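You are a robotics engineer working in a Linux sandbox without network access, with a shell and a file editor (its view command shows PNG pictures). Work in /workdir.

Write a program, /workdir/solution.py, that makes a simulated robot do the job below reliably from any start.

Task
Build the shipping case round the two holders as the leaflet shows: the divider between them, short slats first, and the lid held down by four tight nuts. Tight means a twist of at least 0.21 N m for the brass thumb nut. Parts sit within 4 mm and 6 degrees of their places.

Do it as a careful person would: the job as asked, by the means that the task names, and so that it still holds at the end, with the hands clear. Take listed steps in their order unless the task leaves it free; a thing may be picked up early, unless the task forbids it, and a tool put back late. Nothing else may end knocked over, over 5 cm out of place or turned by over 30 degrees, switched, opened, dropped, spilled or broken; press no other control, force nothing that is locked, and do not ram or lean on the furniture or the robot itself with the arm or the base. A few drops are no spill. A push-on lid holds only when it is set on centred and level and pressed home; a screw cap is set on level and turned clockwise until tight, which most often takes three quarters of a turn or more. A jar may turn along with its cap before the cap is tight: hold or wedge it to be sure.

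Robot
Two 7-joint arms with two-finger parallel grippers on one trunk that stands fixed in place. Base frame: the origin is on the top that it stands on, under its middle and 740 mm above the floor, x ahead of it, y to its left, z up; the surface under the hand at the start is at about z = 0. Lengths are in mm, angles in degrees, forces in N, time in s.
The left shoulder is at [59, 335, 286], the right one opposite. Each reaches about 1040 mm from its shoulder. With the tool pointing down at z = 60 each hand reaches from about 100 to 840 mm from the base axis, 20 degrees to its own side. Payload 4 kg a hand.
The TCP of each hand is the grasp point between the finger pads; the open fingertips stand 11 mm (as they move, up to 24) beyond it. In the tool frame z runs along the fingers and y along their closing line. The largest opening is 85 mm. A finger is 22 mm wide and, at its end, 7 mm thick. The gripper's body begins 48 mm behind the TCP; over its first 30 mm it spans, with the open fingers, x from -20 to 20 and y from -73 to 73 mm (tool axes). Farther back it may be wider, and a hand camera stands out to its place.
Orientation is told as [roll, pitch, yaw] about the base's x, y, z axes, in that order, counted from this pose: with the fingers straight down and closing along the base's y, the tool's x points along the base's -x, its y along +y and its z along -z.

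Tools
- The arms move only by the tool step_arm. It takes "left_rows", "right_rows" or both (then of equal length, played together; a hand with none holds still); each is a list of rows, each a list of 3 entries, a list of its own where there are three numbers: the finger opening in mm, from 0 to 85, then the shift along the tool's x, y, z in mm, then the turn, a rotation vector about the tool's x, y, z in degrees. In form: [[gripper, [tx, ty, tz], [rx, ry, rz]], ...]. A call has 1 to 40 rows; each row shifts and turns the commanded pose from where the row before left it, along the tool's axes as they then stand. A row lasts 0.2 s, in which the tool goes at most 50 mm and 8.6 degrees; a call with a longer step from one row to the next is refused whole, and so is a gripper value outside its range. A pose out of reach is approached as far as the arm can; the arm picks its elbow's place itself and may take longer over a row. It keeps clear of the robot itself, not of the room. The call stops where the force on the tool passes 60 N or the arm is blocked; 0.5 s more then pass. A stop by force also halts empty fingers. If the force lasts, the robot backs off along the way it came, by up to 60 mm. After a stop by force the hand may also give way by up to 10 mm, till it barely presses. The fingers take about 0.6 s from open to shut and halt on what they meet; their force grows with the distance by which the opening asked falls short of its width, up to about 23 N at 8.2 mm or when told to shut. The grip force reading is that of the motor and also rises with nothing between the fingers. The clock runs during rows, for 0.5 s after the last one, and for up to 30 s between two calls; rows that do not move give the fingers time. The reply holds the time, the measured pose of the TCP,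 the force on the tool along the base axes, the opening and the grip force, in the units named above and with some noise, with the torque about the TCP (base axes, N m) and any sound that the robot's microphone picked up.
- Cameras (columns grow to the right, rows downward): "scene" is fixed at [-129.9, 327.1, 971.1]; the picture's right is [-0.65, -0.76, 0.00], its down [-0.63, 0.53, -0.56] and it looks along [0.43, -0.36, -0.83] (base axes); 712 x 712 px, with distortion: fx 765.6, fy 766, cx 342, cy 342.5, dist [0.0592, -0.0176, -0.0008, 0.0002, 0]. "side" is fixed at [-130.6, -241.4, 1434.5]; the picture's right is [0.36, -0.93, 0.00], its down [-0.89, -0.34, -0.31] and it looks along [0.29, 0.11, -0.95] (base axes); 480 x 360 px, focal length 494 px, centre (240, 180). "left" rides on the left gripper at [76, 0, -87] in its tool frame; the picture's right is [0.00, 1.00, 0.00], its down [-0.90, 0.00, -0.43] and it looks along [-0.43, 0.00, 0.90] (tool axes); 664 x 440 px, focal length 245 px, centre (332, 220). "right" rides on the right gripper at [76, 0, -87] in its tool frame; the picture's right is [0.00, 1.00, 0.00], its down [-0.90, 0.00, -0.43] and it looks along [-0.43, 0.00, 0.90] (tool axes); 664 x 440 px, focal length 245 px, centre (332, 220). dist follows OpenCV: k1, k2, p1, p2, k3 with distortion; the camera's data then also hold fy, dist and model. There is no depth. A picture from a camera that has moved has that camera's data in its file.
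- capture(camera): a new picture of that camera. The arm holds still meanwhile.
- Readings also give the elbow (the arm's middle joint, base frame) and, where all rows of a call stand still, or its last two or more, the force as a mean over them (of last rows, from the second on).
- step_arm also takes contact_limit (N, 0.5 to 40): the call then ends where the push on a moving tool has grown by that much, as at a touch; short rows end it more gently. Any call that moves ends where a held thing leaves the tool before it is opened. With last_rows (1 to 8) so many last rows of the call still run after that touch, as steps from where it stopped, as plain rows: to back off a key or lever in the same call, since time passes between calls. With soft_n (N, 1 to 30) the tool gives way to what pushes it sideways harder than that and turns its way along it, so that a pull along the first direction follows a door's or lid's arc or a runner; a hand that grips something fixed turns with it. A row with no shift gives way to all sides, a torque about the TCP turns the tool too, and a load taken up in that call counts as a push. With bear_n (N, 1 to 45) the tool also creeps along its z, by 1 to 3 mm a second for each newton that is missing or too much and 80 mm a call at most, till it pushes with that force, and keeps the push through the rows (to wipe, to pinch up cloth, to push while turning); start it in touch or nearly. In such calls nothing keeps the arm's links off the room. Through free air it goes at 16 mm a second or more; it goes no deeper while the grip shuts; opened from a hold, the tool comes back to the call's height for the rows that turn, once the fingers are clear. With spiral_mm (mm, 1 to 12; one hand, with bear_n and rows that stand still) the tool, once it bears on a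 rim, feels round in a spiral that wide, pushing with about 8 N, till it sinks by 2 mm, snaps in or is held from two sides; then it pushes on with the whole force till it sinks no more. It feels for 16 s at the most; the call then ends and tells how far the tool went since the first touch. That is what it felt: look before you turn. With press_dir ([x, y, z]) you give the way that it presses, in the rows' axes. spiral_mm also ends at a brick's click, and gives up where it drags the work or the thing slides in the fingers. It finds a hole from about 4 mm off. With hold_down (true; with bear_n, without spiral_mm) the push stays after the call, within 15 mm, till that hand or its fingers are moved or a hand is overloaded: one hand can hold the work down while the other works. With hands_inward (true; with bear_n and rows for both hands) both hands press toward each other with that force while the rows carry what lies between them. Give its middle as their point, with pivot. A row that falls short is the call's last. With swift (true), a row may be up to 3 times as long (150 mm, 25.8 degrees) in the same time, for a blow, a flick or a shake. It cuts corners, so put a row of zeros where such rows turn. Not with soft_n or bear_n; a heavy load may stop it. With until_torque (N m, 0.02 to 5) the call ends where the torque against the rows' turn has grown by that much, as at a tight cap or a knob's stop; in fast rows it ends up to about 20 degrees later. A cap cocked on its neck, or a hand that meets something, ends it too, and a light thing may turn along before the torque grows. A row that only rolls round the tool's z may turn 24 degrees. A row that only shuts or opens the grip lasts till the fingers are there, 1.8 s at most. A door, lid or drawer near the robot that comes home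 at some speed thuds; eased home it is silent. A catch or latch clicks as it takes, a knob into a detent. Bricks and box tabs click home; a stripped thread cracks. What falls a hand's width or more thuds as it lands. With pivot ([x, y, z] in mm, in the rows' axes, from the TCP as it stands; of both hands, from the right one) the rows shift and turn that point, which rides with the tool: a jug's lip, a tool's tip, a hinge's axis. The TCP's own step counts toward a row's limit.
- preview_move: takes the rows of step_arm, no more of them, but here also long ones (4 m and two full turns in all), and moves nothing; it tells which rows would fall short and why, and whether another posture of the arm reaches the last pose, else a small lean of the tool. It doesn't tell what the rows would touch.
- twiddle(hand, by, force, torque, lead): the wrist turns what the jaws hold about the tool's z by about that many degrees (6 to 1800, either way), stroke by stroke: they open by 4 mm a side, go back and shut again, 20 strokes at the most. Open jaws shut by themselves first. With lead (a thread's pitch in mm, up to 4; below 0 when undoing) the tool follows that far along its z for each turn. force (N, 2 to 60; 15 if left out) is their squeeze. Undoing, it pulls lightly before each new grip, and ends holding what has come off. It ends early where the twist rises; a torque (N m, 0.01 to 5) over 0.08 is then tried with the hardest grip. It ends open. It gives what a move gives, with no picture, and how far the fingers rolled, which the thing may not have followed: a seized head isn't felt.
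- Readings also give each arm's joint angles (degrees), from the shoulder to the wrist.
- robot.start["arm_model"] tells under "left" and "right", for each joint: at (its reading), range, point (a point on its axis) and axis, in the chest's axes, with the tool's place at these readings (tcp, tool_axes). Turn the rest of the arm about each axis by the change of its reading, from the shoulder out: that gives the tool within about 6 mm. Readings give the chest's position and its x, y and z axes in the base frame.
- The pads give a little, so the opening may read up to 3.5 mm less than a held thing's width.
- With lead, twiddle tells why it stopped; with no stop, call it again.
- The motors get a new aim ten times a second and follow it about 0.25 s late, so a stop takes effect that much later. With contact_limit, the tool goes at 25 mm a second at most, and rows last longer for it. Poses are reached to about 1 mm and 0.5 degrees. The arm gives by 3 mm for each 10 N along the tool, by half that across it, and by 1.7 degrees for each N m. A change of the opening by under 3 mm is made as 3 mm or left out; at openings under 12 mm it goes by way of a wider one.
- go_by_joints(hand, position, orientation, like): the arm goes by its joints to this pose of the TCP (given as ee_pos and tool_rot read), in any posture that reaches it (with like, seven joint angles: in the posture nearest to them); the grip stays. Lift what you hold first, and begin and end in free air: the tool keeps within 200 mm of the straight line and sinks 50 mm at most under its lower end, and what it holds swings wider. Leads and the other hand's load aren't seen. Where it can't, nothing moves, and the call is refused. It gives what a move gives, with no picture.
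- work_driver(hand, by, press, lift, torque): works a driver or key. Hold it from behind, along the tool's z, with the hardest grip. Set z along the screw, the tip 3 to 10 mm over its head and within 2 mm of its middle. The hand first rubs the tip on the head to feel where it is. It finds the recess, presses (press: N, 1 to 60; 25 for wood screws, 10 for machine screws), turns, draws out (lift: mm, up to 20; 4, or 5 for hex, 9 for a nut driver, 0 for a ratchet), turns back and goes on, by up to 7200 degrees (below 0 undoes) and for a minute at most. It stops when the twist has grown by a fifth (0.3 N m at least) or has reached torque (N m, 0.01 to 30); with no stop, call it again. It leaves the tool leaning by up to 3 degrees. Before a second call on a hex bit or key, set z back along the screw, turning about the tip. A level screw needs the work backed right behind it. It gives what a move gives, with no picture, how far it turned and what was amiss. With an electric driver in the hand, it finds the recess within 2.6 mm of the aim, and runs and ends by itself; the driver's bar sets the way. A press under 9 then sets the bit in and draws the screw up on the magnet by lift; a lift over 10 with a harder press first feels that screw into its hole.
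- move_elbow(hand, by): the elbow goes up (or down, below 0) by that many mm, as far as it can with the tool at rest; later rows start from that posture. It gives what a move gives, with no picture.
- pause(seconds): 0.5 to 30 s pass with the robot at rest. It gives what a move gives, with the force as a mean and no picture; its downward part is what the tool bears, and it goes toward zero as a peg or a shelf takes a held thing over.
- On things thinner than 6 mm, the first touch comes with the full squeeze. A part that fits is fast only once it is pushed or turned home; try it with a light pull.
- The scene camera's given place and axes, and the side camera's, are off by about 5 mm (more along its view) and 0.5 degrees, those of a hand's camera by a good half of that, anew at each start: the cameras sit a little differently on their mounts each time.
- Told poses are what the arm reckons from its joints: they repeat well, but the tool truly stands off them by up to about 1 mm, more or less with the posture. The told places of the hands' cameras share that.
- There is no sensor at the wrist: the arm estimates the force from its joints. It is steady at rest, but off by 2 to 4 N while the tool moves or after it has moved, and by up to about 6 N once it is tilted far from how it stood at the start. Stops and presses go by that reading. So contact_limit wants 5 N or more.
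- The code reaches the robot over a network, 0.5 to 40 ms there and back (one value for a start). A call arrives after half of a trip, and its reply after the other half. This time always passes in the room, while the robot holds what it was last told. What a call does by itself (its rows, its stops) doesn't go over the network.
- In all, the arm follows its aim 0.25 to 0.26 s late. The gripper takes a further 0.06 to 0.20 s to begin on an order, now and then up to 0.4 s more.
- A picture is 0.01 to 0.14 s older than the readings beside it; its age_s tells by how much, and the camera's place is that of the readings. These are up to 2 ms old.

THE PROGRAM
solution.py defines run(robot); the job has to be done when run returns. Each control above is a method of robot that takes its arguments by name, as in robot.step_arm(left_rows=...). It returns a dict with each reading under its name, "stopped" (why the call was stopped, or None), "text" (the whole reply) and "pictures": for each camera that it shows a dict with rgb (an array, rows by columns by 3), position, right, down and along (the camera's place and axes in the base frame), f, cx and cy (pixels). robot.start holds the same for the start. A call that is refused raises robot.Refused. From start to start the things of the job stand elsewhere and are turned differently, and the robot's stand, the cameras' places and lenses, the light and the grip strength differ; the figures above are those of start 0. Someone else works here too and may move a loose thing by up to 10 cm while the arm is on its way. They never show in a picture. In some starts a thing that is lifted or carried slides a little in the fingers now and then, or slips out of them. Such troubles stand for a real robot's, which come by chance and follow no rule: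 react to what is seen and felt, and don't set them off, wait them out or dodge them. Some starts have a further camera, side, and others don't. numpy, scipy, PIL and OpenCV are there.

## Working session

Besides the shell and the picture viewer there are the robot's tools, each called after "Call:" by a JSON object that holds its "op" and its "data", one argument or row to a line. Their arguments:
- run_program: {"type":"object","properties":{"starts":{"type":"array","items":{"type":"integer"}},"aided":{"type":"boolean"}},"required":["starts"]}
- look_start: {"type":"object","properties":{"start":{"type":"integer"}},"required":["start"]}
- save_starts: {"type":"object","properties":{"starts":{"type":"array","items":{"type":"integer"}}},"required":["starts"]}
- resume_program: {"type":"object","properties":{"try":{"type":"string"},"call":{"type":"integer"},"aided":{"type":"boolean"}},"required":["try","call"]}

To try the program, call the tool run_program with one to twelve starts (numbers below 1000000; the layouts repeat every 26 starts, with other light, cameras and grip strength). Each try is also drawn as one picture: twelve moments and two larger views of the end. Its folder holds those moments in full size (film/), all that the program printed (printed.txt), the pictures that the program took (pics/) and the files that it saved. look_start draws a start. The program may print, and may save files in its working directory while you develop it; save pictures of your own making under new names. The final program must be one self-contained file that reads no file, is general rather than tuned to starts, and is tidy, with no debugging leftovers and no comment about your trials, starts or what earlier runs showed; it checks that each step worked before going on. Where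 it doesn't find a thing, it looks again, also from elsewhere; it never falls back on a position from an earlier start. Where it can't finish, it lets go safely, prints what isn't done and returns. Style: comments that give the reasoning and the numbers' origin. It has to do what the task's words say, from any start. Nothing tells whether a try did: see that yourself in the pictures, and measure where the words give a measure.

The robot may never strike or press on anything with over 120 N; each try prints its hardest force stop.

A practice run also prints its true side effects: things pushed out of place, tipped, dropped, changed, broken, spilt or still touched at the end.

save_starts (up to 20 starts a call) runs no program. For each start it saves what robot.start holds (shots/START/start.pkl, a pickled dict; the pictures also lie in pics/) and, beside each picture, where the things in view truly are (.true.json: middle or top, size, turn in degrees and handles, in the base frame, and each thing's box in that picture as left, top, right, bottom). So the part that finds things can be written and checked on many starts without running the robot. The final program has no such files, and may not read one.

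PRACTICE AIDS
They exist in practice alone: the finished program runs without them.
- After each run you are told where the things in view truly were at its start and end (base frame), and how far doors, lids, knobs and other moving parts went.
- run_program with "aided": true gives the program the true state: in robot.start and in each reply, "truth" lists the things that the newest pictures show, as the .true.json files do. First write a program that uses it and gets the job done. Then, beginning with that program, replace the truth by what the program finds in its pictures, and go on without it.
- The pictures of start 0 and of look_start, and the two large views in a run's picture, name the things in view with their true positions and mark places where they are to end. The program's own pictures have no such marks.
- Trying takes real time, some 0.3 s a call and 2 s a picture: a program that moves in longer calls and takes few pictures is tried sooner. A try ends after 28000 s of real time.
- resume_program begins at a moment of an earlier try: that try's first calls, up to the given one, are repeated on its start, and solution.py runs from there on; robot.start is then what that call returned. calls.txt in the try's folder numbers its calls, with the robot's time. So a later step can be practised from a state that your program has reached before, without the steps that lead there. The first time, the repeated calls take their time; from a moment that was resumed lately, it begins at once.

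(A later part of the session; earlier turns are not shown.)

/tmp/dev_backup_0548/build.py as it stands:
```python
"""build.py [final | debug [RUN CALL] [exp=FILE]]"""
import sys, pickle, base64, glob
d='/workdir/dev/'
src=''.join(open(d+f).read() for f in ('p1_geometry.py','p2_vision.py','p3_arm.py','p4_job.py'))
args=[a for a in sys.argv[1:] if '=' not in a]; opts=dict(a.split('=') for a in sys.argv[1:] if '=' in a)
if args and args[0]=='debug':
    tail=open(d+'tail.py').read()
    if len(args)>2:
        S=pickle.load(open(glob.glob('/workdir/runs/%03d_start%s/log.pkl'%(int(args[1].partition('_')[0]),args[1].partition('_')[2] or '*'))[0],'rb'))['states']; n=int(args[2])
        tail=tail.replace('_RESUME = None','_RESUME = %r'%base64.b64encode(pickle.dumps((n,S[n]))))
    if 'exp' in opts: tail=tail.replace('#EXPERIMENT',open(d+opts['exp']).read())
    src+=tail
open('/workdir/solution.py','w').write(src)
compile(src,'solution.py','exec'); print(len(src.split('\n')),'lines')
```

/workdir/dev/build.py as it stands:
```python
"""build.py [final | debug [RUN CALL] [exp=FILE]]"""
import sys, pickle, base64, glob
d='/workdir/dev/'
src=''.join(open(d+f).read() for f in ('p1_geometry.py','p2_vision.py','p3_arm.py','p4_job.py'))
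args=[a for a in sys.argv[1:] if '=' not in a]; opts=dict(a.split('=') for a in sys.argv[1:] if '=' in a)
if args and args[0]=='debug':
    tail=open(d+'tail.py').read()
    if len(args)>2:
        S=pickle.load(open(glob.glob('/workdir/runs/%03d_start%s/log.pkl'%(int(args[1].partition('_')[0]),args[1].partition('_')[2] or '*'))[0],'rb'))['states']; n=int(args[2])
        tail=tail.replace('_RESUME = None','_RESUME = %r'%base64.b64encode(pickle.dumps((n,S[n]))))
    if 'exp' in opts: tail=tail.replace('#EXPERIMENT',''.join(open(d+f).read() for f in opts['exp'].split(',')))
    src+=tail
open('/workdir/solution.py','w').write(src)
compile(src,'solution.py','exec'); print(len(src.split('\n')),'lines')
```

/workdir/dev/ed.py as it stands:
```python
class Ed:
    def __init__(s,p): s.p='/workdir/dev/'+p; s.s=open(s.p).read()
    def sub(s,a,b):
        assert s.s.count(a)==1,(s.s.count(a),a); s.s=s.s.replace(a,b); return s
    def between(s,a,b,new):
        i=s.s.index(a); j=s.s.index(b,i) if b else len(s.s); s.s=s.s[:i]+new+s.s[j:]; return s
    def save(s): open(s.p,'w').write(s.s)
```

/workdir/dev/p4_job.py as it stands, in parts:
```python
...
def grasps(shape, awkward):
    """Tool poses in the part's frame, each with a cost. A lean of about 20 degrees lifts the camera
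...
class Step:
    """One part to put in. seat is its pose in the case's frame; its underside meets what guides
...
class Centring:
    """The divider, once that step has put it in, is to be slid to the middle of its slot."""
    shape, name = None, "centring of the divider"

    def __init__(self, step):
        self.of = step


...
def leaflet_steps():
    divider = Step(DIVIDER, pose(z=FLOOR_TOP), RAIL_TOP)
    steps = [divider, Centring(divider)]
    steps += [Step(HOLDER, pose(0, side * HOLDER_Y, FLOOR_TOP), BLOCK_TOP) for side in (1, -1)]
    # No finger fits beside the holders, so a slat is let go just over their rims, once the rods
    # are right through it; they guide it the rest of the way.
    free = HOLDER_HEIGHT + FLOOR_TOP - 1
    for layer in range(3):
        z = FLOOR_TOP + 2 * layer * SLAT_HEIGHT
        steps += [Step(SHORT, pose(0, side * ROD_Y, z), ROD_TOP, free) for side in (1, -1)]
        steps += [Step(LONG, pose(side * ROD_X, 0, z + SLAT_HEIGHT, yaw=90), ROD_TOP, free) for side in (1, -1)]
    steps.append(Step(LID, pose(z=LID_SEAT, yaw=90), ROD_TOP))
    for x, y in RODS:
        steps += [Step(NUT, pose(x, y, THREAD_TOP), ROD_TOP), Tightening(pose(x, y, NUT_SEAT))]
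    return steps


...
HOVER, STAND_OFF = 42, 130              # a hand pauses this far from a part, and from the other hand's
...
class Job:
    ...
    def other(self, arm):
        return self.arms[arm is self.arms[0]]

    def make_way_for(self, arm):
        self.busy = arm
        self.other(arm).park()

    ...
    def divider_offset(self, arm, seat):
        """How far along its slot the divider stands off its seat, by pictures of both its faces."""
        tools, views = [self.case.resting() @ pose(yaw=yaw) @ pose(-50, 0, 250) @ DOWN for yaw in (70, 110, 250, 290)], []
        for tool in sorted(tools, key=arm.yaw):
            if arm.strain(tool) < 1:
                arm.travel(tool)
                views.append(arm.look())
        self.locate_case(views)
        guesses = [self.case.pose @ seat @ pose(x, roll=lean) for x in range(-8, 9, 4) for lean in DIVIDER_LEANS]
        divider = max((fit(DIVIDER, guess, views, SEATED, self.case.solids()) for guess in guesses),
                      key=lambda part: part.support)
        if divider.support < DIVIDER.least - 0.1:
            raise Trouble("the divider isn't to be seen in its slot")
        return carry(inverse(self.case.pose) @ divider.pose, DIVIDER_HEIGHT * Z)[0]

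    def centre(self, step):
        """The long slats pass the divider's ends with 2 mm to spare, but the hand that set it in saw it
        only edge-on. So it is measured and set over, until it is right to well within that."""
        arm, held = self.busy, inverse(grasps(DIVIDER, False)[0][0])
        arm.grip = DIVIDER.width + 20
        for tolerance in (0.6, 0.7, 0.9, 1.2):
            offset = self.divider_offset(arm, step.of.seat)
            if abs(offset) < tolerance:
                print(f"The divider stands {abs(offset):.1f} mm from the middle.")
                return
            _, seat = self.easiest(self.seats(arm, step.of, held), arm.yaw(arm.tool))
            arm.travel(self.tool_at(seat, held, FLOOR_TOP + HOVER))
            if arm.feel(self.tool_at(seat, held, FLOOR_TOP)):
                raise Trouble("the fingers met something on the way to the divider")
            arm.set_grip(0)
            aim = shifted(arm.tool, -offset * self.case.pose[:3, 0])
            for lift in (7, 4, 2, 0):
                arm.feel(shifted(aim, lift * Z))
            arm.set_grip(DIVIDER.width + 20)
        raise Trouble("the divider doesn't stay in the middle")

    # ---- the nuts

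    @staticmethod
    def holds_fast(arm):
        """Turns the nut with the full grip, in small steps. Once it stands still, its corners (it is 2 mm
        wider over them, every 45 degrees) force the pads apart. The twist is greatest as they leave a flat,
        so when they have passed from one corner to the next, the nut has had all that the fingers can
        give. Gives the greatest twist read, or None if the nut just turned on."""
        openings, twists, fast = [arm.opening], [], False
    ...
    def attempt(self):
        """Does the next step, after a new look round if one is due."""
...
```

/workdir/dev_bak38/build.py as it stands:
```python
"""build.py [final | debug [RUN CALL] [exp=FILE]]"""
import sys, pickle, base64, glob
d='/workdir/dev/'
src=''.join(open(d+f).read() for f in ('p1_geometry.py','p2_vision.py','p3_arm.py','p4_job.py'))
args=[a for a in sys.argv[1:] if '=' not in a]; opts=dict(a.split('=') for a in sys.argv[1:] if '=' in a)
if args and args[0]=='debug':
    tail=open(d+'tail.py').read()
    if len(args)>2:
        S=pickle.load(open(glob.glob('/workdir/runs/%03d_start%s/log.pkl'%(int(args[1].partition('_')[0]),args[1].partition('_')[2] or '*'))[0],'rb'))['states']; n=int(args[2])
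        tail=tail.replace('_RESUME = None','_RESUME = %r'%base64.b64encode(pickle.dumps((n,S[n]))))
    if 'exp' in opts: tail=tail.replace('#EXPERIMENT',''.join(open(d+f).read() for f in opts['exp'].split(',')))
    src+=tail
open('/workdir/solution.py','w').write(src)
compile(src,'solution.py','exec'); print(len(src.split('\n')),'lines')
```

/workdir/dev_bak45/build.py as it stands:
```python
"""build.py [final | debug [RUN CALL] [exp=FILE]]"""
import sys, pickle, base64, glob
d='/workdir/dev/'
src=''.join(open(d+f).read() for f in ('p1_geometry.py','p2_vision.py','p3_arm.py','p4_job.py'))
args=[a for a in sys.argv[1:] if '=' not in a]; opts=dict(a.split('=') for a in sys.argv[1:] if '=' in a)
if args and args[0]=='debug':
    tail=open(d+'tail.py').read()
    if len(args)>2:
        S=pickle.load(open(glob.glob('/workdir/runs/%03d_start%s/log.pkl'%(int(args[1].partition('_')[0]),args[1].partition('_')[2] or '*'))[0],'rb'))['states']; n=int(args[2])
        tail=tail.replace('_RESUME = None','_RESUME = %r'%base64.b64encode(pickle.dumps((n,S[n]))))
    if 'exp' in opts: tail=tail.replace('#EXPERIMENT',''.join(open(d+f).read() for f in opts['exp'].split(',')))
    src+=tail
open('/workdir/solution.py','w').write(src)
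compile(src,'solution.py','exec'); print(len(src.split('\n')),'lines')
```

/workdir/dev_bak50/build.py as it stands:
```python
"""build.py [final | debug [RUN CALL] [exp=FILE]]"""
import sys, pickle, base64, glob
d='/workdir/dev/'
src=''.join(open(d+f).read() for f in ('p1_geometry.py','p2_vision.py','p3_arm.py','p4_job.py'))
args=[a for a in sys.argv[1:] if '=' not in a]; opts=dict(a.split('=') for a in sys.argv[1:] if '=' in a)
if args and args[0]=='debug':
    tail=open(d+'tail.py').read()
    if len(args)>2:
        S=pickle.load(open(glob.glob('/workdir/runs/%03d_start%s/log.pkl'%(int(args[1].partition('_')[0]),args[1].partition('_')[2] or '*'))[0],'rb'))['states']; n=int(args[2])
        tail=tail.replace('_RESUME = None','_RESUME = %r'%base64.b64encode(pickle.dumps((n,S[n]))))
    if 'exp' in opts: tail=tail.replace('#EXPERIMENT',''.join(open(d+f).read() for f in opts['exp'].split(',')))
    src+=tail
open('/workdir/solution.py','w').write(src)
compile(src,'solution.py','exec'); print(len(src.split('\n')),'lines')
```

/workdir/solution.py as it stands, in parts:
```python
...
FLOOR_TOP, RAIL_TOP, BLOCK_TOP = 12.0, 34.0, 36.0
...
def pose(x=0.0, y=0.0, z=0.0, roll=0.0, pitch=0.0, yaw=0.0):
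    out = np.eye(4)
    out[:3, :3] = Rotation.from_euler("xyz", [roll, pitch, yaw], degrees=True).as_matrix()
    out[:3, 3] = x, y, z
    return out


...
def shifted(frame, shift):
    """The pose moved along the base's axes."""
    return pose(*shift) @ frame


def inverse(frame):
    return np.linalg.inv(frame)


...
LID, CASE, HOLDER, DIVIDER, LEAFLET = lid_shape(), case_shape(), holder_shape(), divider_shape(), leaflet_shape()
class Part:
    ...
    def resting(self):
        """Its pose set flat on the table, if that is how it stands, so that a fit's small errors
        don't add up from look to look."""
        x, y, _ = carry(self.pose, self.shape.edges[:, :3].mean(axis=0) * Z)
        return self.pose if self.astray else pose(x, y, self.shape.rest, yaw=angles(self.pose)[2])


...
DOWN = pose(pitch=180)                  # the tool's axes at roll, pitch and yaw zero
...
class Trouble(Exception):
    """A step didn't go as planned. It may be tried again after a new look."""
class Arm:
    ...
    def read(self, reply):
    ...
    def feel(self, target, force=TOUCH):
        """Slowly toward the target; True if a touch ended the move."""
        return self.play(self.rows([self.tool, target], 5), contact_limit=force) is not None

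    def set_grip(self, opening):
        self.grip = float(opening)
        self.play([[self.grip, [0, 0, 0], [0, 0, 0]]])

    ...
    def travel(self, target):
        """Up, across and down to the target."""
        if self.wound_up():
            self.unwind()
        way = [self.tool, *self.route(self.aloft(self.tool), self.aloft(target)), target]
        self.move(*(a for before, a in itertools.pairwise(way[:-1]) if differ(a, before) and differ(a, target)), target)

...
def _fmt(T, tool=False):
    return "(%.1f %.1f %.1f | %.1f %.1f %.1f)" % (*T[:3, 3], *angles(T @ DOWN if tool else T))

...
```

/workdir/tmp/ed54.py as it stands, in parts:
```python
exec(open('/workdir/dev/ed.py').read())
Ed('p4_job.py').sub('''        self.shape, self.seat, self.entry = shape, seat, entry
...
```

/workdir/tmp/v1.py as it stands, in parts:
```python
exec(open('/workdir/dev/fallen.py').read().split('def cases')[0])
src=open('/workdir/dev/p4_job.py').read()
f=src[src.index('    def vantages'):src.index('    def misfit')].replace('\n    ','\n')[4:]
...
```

```bash
cd /workdir && cat > tmp/edit1.py <<'EOF'
exec(open('/workdir/dev/ed.py').read())
e = Ed('p4_job.py')
e.sub('''        tools, views = [self.case.resting() @ pose(yaw=yaw) @ pose(-50, 0, 250) @ DOWN for yaw in (70, 110, 250, 290)], []
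''', '''        tools = [self.case.resting() @ pose(yaw=yaw) @ pose(-50, 0, 250) @ DOWN for yaw in (70, 110, 250, 290)]
        views = []
''')
s = open('/workdir/dev/p4_job.py').read()
a = s.index('    def centre(self, step):'); b = s.index('    # ---- the nuts')
e.sub(s[a:b], '''    def shift_divider(self, arm, seat, shift):
        """Lifts the divider a little and sets it down that much farther along its slot. The joints
        stick by about 0.6 mm, so this is repeated until the readings show that the hand went so far."""
        tool = min((self.case.resting() @ seat @ grasp for grasp, _ in grasps(DIVIDER, False)), key=arm.strain)
        opening, along = arm.grip, self.case.pose[:3, 0]
        arm.travel(shifted(tool, HOVER * Z))
        if arm.feel(tool):
            raise Trouble("the fingers met something on the way to the divider")
        arm.set_grip(0)
        aim = shifted(arm.tool, shift * along)
        for _ in range(10):
            arm.feel(shifted(aim, 5 * Z))
            arm.feel(shifted(aim, -1.5 * Z))
            if abs((arm.tool - aim)[:3, 3] @ along) < 0.3:
                break
        arm.set_grip(opening)

    def centre(self, step):
        """The long slats pass the divider's ends with 2 mm to spare, but the hand that set it in saw it
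        only edge-on. So it is measured and set over, until it is right to well within that."""
        arm = self.busy
        arm.grip = DIVIDER.width + 34   # its top may lean 11 mm to either side
        for tolerance in (0.6, 0.7, 0.9, 1.2):
            offset = self.divider_offset(arm, step.seat)
            if abs(offset) < tolerance:
                print(f"The divider stands {abs(offset):.1f} mm from the middle.")
                return
            self.shift_divider(arm, step.seat, -offset)
        raise Trouble("the divider doesn't stay in the middle")

''')
e.sub('''    """The divider, once that step has put it in, is to be slid to the middle of its slot."""
    shape, name = None, "centring of the divider"

    def __init__(self, step):
        self.of = step
''', '''    """The divider in its slot, which is to be set over to its seat in the middle."""
    shape, name = None, "centring of the divider"

    def __init__(self, seat):
        self.seat = seat
''')
e.sub('''    divider = Step(DIVIDER, pose(z=FLOOR_TOP), RAIL_TOP)
    steps = [divider, Centring(divider)]
''', '''    steps = [Step(DIVIDER, pose(z=FLOOR_TOP), RAIL_TOP), Centring(pose(z=FLOOR_TOP))]
''')
e.save()
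EOF
python3 tmp/edit1.py && python3 dev/build.py && awk 'length>120' solution.py; cat > dev/e16.py <<'EOF'
# practice only: the divider and its centring, measured again by the other hand
_do = Job.divider_offset
def _do2(self, arm, seat):
    global fit
    _quiet[0] += 1; keep = []; f0 = fit
    def f1(shape, *a, **k):
        p = f0(shape, *a, **k)
        if shape is DIVIDER: keep.append(p)
        return p
    fit = f1
    try: o = _do(self, arm, seat)
    finally: _quiet[0] -= 1; fit = f0
    b = max(keep, key=lambda p: p.support)
    print("  offset", arm.name, round(o, 2), "t", arm.robot.t, _fmt(inverse(self.case.pose) @ b.pose), "s%.2f" % b.support)
    return o
Job.divider_offset = _do2
def experiment(job):
    while job.steps[0].shape is not HOLDER and job.setbacks < 4: job.attempt()
    arm = job.other(job.busy); job.make_way_for(arm); arm.grip = 40.0
    job.divider_offset(arm, pose(z=FLOOR_TOP))
EOF
python3 dev/build.py debug exp=e16.py
```

```text
1955 lines
2133 lines
```

Call:
{"op": "run_program", "data": {
  "starts": [148,152,154,156,155,150]
}}

```text
start 148: the program ran to its end; ended at 181 s after 109 calls; force stops 0; side effects: none; picture: runs/055_start148/film.png
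truly, at the start (base frame, mm): case floor middle [395.0, -105.0, 99.0], turned -91.0 degrees; short slat middle [242.0, -287.0, 14.0], turned 13.0 degrees; short slat middle [245.0, -347.0, 14.0], turned -2.0 degrees; long slat middle [265.0, 73.0, 14.0], turned -7.0 degrees; long slat middle [300.0, 124.0, 14.0], turned 0.0 degrees; short slat middle [252.0, -393.0, 14.0], turned 0.0 degrees; short slat middle [196.0, -431.0, 14.0], turned -3.0 degrees; long slat middle [217.0, 175.0, 14.0], turned 0.0 degrees; long slat middle [250.0, 224.0, 14.0], turned 6.0 degrees; short slat middle [199.0, -480.0, 14.0], turned 4.0 degrees; short slat middle [244.0, -533.0, 14.0], turned 3.0 degrees; long slat middle [300.0, 276.0, 14.0], turned 3.0 degrees; long slat middle [372.0, 361.0, 14.0], turned 2.0 degrees; waxed holder middle [415.0, -328.0, 79.0], turned -114.0 degrees; waxed holder middle [475.0, -451.0, 79.0], turned -89.0 degrees; card divider middle [458.0, 94.0, 76.0], turned -92.0 degrees
truly, at the end (base frame, mm): case floor middle [395.0, -105.0, 99.0], turned -90.0 degrees; short slat middle [242.0, -287.0, 14.0], turned 13.0 degrees; short slat middle [245.0, -347.0, 14.0], turned -2.0 degrees; long slat middle [265.0, 73.0, 14.0], turned -7.0 degrees; long slat middle [300.0, 124.0, 14.0], turned 0.0 degrees; short slat middle [252.0, -393.0, 14.0], turned 0.0 degrees; short slat middle [196.0, -431.0, 14.0], turned -3.0 degrees; long slat middle [217.0, 175.0, 14.0], turned 0.0 degrees; long slat middle [250.0, 224.0, 14.0], turned 6.0 degrees; short slat middle [199.0, -480.0, 14.0], turned 4.0 degrees; short slat middle [244.0, -533.0, 14.0], turned 3.0 degrees; long slat middle [300.0, 276.0, 14.0], turned 3.0 degrees; long slat middle [372.0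, 361.0, 14.0], turned 2.0 degrees; waxed holder middle [415.0, -328.0, 79.0], turned -114.0 degrees; waxed holder middle [475.0, -451.0, 79.0], turned -89.0 degrees; card divider middle [395.0, -105.0, 82.0], turned -1.0 degrees
  offset left 1.67 t 124.9 (1.6 -0.5 12.6 | -0.1 0.0 -0.1) s0.92
  offset left -0.31 t 157.8 (-0.3 -0.9 12.6 | -1.0 -0.0 -0.2) s0.95
The divider stands 0.3 mm from the middle.
  offset right -0.37 t 180.1 (-0.3 -0.0 12.2 | -0.6 -0.0 -0.0) s1.00
end: real 160 s, robot 180 s, 109 calls, 23 steps left

start 152: the program ran to its end; ended at 184 s after 114 calls; force stops 0; side effects: none; picture: runs/055_start152/film.png
truly, at the start (base frame, mm): case floor middle [405.0, 40.0, 99.0], turned -90.0 degrees; short slat middle [255.0, -156.0, 14.0], turned -3.0 degrees; short slat middle [238.0, -208.0, 14.0], turned 0.0 degrees; long slat middle [270.0, 225.0, 14.0], turned 7.0 degrees; long slat middle [283.0, 280.0, 14.0], turned 2.0 degrees; short slat middle [246.0, -249.0, 14.0], turned -2.0 degrees; short slat middle [271.0, -299.0, 14.0], turned -4.0 degrees; long slat middle [312.0, 336.0, 14.0], turned 0.0 degrees; long slat middle [300.0, 372.0, 14.0], turned 0.0 degrees; short slat middle [231.0, -344.0, 14.0], turned -2.0 degrees; short slat middle [225.0, -424.0, 14.0], turned 21.0 degrees; long slat middle [299.0, 418.0, 14.0], turned -1.0 degrees; long slat middle [268.0, 510.0, 14.0], turned -8.0 degrees; waxed holder middle [421.0, -173.0, 79.0], turned -74.0 degrees; waxed holder middle [422.0, -317.0, 79.0], turned -88.0 degrees; card divider middle [481.0, 317.0, 76.0], turned -108.0 degrees
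truly, at the end (base frame, mm): case floor middle [405.0, 40.0, 99.0], turned -90.0 degrees; short slat middle [255.0, -156.0, 14.0], turned -3.0 degrees; short slat middle [238.0, -208.0, 14.0], turned 0.0 degrees; long slat middle [270.0, 225.0, 14.0], turned 7.0 degrees; long slat middle [283.0, 280.0, 14.0], turned 2.0 degrees; short slat middle [246.0, -249.0, 14.0], turned -2.0 degrees; short slat middle [271.0, -299.0, 14.0], turned -4.0 degrees; long slat middle [312.0, 336.0, 14.0], turned 0.0 degrees; long slat middle [300.0, 372.0, 14.0], turned 0.0 degrees; short slat middle [231.0, -344.0, 14.0], turned -2.0 degrees; short slat middle [225.0, -424.0, 14.0], turned 21.0 degrees; long slat middle [299.0, 418.0, 14.0], turned -1.0 degrees; long slat middle [268.0, 510.0, 14.0], turned -8.0 degrees; waxed holder middle [421.0, -173.0, 79.0], turned -74.0 degrees; waxed holder middle [422.0, -317.0, 79.0], turned -88.0 degrees; card divider middle [405.0, 39.0, 82.0], turned 180.0 degrees
  offset left -0.87 t 123.0 (-0.9 -0.8 12.6 | 0.3 0.0 -0.4) s0.87
  offset left 0.45 t 155.9 (0.5 -0.9 12.7 | 0.3 -0.0 -0.1) s0.91
The divider stands 0.4 mm from the middle.
  offset right 0.45 t 183.1 (0.7 -0.0 12.6 | 0.6 -0.1 -0.1) s0.99
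end: real 173 s, robot 183 s, 114 calls, 23 steps left

start 154: the program ran to its end; ended at 182 s after 111 calls; force stops 0; side effects: none; picture: runs/055_start154/film.png
truly, at the start (base frame, mm): case floor middle [399.0, -78.0, 99.0], turned -88.0 degrees; short slat middle [210.0, -279.0, 14.0], turned 2.0 degrees; short slat middle [246.0, -338.0, 14.0], turned -16.0 degrees; long slat middle [276.0, 83.0, 14.0], turned -2.0 degrees; long slat middle [227.0, 130.0, 14.0], turned -3.0 degrees; short slat middle [187.0, -400.0, 14.0], turned -4.0 degrees; short slat middle [212.0, -446.0, 14.0], turned -5.0 degrees; long slat middle [305.0, 185.0, 14.0], turned -1.0 degrees; long slat middle [313.0, 225.0, 14.0], turned 2.0 degrees; short slat middle [252.0, -491.0, 14.0], turned 0.0 degrees; short slat middle [298.0, -602.0, 14.0], turned 23.0 degrees; long slat middle [277.0, 281.0, 14.0], turned 2.0 degrees; long slat middle [319.0, 362.0, 14.0], turned -2.0 degrees; waxed holder middle [404.0, -298.0, 79.0], turned -93.0 degrees; waxed holder middle [444.0, -445.0, 79.0], turned 173.0 degrees; card divider middle [461.0, 113.0, 76.0], turned -88.0 degrees
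truly, at the end (base frame, mm): case floor middle [399.0, -78.0, 99.0], turned -88.0 degrees; short slat middle [210.0, -279.0, 14.0], turned 2.0 degrees; short slat middle [246.0, -338.0, 14.0], turned -16.0 degrees; long slat middle [276.0, 83.0, 14.0], turned -2.0 degrees; long slat middle [227.0, 130.0, 14.0], turned -3.0 degrees; short slat middle [187.0, -400.0, 14.0], turned -4.0 degrees; short slat middle [212.0, -446.0, 14.0], turned -5.0 degrees; long slat middle [305.0, 185.0, 14.0], turned -1.0 degrees; long slat middle [313.0, 225.0, 14.0], turned 2.0 degrees; short slat middle [252.0, -491.0, 14.0], turned 0.0 degrees; short slat middle [298.0, -602.0, 14.0], turned 23.0 degrees; long slat middle [277.0, 281.0, 14.0], turned 2.0 degrees; long slat middle [319.0, 362.0, 14.0], turned -2.0 degrees; waxed holder middle [404.0, -298.0, 79.0], turned -93.0 degrees; waxed holder middle [444.0, -445.0, 79.0], turned 173.0 degrees; card divider middle [399.0, -78.0, 82.0], turned 1.0 degrees
  offset left 0.71 t 126.5 (0.8 0.1 12.3 | -0.3 -0.0 -0.0) s0.96
  offset left -0.06 t 159.1 (-0.1 0.1 12.4 | 0.4 0.0 -0.2) s0.97
The divider stands 0.1 mm from the middle.
  offset right -0.07 t 181.2 (0.7 -0.2 12.7 | 0.2 -0.3 -0.3) s0.94
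end: real 162 s, robot 181 s, 111 calls, 23 steps left

start 156: the program ran to its end; ended at 169 s after 111 calls; force stops 0; side effects: none; picture: runs/055_start156/film.png
truly, at the start (base frame, mm): case floor middle [405.0, -110.0, 99.0], turned -90.0 degrees; short slat middle [205.0, -292.0, 14.0], turned -1.0 degrees; short slat middle [253.0, -347.0, 14.0], turned -5.0 degrees; long slat middle [268.0, 67.0, 14.0], turned 3.0 degrees; long slat middle [286.0, 114.0, 14.0], turned 4.0 degrees; short slat middle [203.0, -402.0, 14.0], turned 2.0 degrees; short slat middle [236.0, -457.0, 14.0], turned 0.0 degrees; long slat middle [287.0, 173.0, 14.0], turned 3.0 degrees; long slat middle [267.0, 223.0, 14.0], turned -5.0 degrees; short slat middle [251.0, -497.0, 14.0], turned -3.0 degrees; short slat middle [219.0, -556.0, 14.0], turned 4.0 degrees; long slat middle [286.0, 276.0, 14.0], turned 3.0 degrees; long slat middle [319.0, 362.0, 14.0], turned 21.0 degrees; waxed holder middle [407.0, -343.0, 79.0], turned -84.0 degrees; waxed holder middle [484.0, -476.0, 79.0], turned -85.0 degrees; card divider middle [467.0, 181.0, 76.0], turned -104.0 degrees
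truly, at the end (base frame, mm): case floor middle [405.0, -110.0, 99.0], turned -90.0 degrees; short slat middle [205.0, -292.0, 14.0], turned -1.0 degrees; short slat middle [253.0, -347.0, 14.0], turned -5.0 degrees; long slat middle [268.0, 67.0, 14.0], turned 3.0 degrees; long slat middle [286.0, 114.0, 14.0], turned 4.0 degrees; short slat middle [203.0, -402.0, 14.0], turned 2.0 degrees; short slat middle [236.0, -457.0, 14.0], turned 0.0 degrees; long slat middle [287.0, 173.0, 14.0], turned 3.0 degrees; long slat middle [267.0, 223.0, 14.0], turned -5.0 degrees; short slat middle [251.0, -497.0, 14.0], turned -3.0 degrees; short slat middle [219.0, -556.0, 14.0], turned 4.0 degrees; long slat middle [286.0, 276.0, 14.0], turned 3.0 degrees; long slat middle [319.0, 362.0, 14.0], turned 21.0 degrees; waxed holder middle [407.0, -343.0, 79.0], turned -84.0 degrees; waxed holder middle [484.0, -476.0, 79.0], turned -85.0 degrees; card divider middle [405.0, -110.0, 82.0], turned 180.0 degrees
  offset left -0.47 t 146.1 (-0.5 -0.0 12.3 | -0.3 0.0 -0.2) s0.93
The divider stands 0.5 mm from the middle.
  offset right -0.46 t 168.4 (-0.3 -0.1 12.4 | -0.3 -0.1 -0.3) s0.98
end: real 160 s, robot 168 s, 111 calls, 23 steps left

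start 155: the program ran to its end; ended at 151 s after 92 calls; force stops 0; side effects: none; picture: runs/055_start155/film.png
truly, at the start (base frame, mm): case floor middle [401.0, -115.0, 99.0], turned -91.0 degrees; short slat middle [205.0, -270.0, 14.0], turned -2.0 degrees; short slat middle [245.0, -325.0, 14.0], turned 7.0 degrees; long slat middle [328.0, 72.0, 14.0], turned 0.0 degrees; long slat middle [302.0, 115.0, 14.0], turned 4.0 degrees; short slat middle [234.0, -398.0, 14.0], turned 5.0 degrees; short slat middle [287.0, -451.0, 14.0], turned 3.0 degrees; long slat middle [219.0, 178.0, 14.0], turned 5.0 degrees; long slat middle [291.0, 228.0, 14.0], turned 1.0 degrees; short slat middle [258.0, -498.0, 14.0], turned 6.0 degrees; short slat middle [232.0, -562.0, 14.0], turned -11.0 degrees; long slat middle [300.0, 269.0, 14.0], turned -3.0 degrees; long slat middle [265.0, 351.0, 14.0], turned 161.0 degrees; waxed holder middle [407.0, -343.0, 79.0], turned -124.0 degrees; waxed holder middle [544.0, -480.0, 79.0], turned -97.0 degrees; card divider middle [469.0, 163.0, 76.0], turned -83.0 degrees
truly, at the end (base frame, mm): case floor middle [401.0, -115.0, 99.0], turned -91.0 degrees; short slat middle [205.0, -270.0, 14.0], turned -2.0 degrees; short slat middle [245.0, -325.0, 14.0], turned 7.0 degrees; long slat middle [328.0, 72.0, 14.0], turned 0.0 degrees; long slat middle [302.0, 115.0, 14.0], turned 4.0 degrees; short slat middle [234.0, -398.0, 14.0], turned 5.0 degrees; short slat middle [287.0, -451.0, 14.0], turned 3.0 degrees; long slat middle [219.0, 178.0, 14.0], turned 5.0 degrees; long slat middle [291.0, 228.0, 14.0], turned 1.0 degrees; short slat middle [258.0, -498.0, 14.0], turned 6.0 degrees;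 short slat middle [232.0, -562.0, 14.0], turned -11.0 degrees; long slat middle [300.0, 269.0, 14.0], turned -3.0 degrees; long slat middle [265.0, 351.0, 14.0], turned 161.0 degrees; waxed holder middle [407.0, -343.0, 79.0], turned -124.0 degrees; waxed holder middle [544.0, -480.0, 79.0], turned -97.0 degrees; card divider middle [401.0, -116.0, 82.0], turned -1.0 degrees
  offset left -0.42 t 127.1 (-0.3 -0.3 12.5 | 0.2 -0.0 0.1) s0.96
The divider stands 0.4 mm from the middle.
  offset right -0.26 t 149.5 (-0.1 -0.3 12.6 | 0.0 -0.1 0.1) s0.95
end: real 145 s, robot 150 s, 92 calls, 23 steps left

start 150: the program ran to its end; ended at 148 s after 94 calls; force stops 0; side effects: none; picture: runs/055_start150/film.png
truly, at the start (base frame, mm): case floor middle [399.0, -90.0, 99.0], turned -92.0 degrees; short slat middle [210.0, -307.0, 14.0], turned 1.0 degrees; short slat middle [252.0, -344.0, 14.0], turned 0.0 degrees; long slat middle [317.0, 67.0, 14.0], turned 5.0 degrees; long slat middle [239.0, 127.0, 14.0], turned -4.0 degrees; short slat middle [358.0, -400.0, 14.0], turned -2.0 degrees; short slat middle [190.0, -448.0, 14.0], turned 1.0 degrees; long slat middle [297.0, 177.0, 14.0], turned -4.0 degrees; long slat middle [252.0, 222.0, 14.0], turned 1.0 degrees; short slat middle [265.0, -497.0, 14.0], turned -2.0 degrees; short slat middle [210.0, -550.0, 14.0], turned 11.0 degrees; long slat middle [309.0, 282.0, 14.0], turned -2.0 degrees; long slat middle [261.0, 350.0, 14.0], turned 2.0 degrees; waxed holder middle [434.0, -330.0, 79.0], turned -87.0 degrees; waxed holder middle [505.0, -455.0, 79.0], turned -94.0 degrees; card divider middle [459.0, 164.0, 76.0], turned -94.0 degrees
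truly, at the end (base frame, mm): case floor middle [399.0, -90.0, 99.0], turned -92.0 degrees; short slat middle [210.0, -307.0, 14.0], turned 1.0 degrees; short slat middle [252.0, -344.0, 14.0], turned 0.0 degrees; long slat middle [317.0, 67.0, 14.0], turned 5.0 degrees; long slat middle [239.0, 127.0, 14.0], turned -4.0 degrees; short slat middle [358.0, -400.0, 14.0], turned -2.0 degrees; short slat middle [190.0, -448.0, 14.0], turned 1.0 degrees; long slat middle [297.0, 177.0, 14.0], turned -4.0 degrees; long slat middle [252.0, 222.0, 14.0], turned 1.0 degrees; short slat middle [265.0, -497.0, 14.0], turned -2.0 degrees; short slat middle [210.0, -550.0, 14.0], turned 11.0 degrees; long slat middle [309.0, 282.0, 14.0], turned -2.0 degrees; long slat middle [261.0, 350.0, 14.0], turned 2.0 degrees; waxed holder middle [434.0, -330.0, 79.0], turned -87.0 degrees; waxed holder middle [505.0, -455.0, 79.0], turned -94.0 degrees; card divider middle [399.0, -90.0, 82.0], turned 178.0 degrees
  offset left 0.3 t 124.8 (0.2 -0.7 12.6 | -0.8 0.0 -0.5) s0.91
The divider stands 0.3 mm from the middle.
  offset right 0.06 t 147.2 (0.2 0.4 12.4 | -0.3 -0.1 -0.4) s1.00
end: real 147 s, robot 147 s, 94 calls, 23 steps left
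```

```bash
cd /workdir && python3 dev/build.py && awk 'length>120' solution.py; python3 -m pyflakes solution.py 2>&1 | head; rm -rf dev_bak56; mkdir dev_bak56; cp dev/p*.py dev_bak56/; cp solution.py dev_bak56/solution_run56.py; df -h /workdir | tail -1; du -sh runs keep
```

```text
1955 lines
python3.13: No module named pyflakes
/dev/vda        252G  6.4G   75G   8% /
3.7G	runs
302M	keep
```

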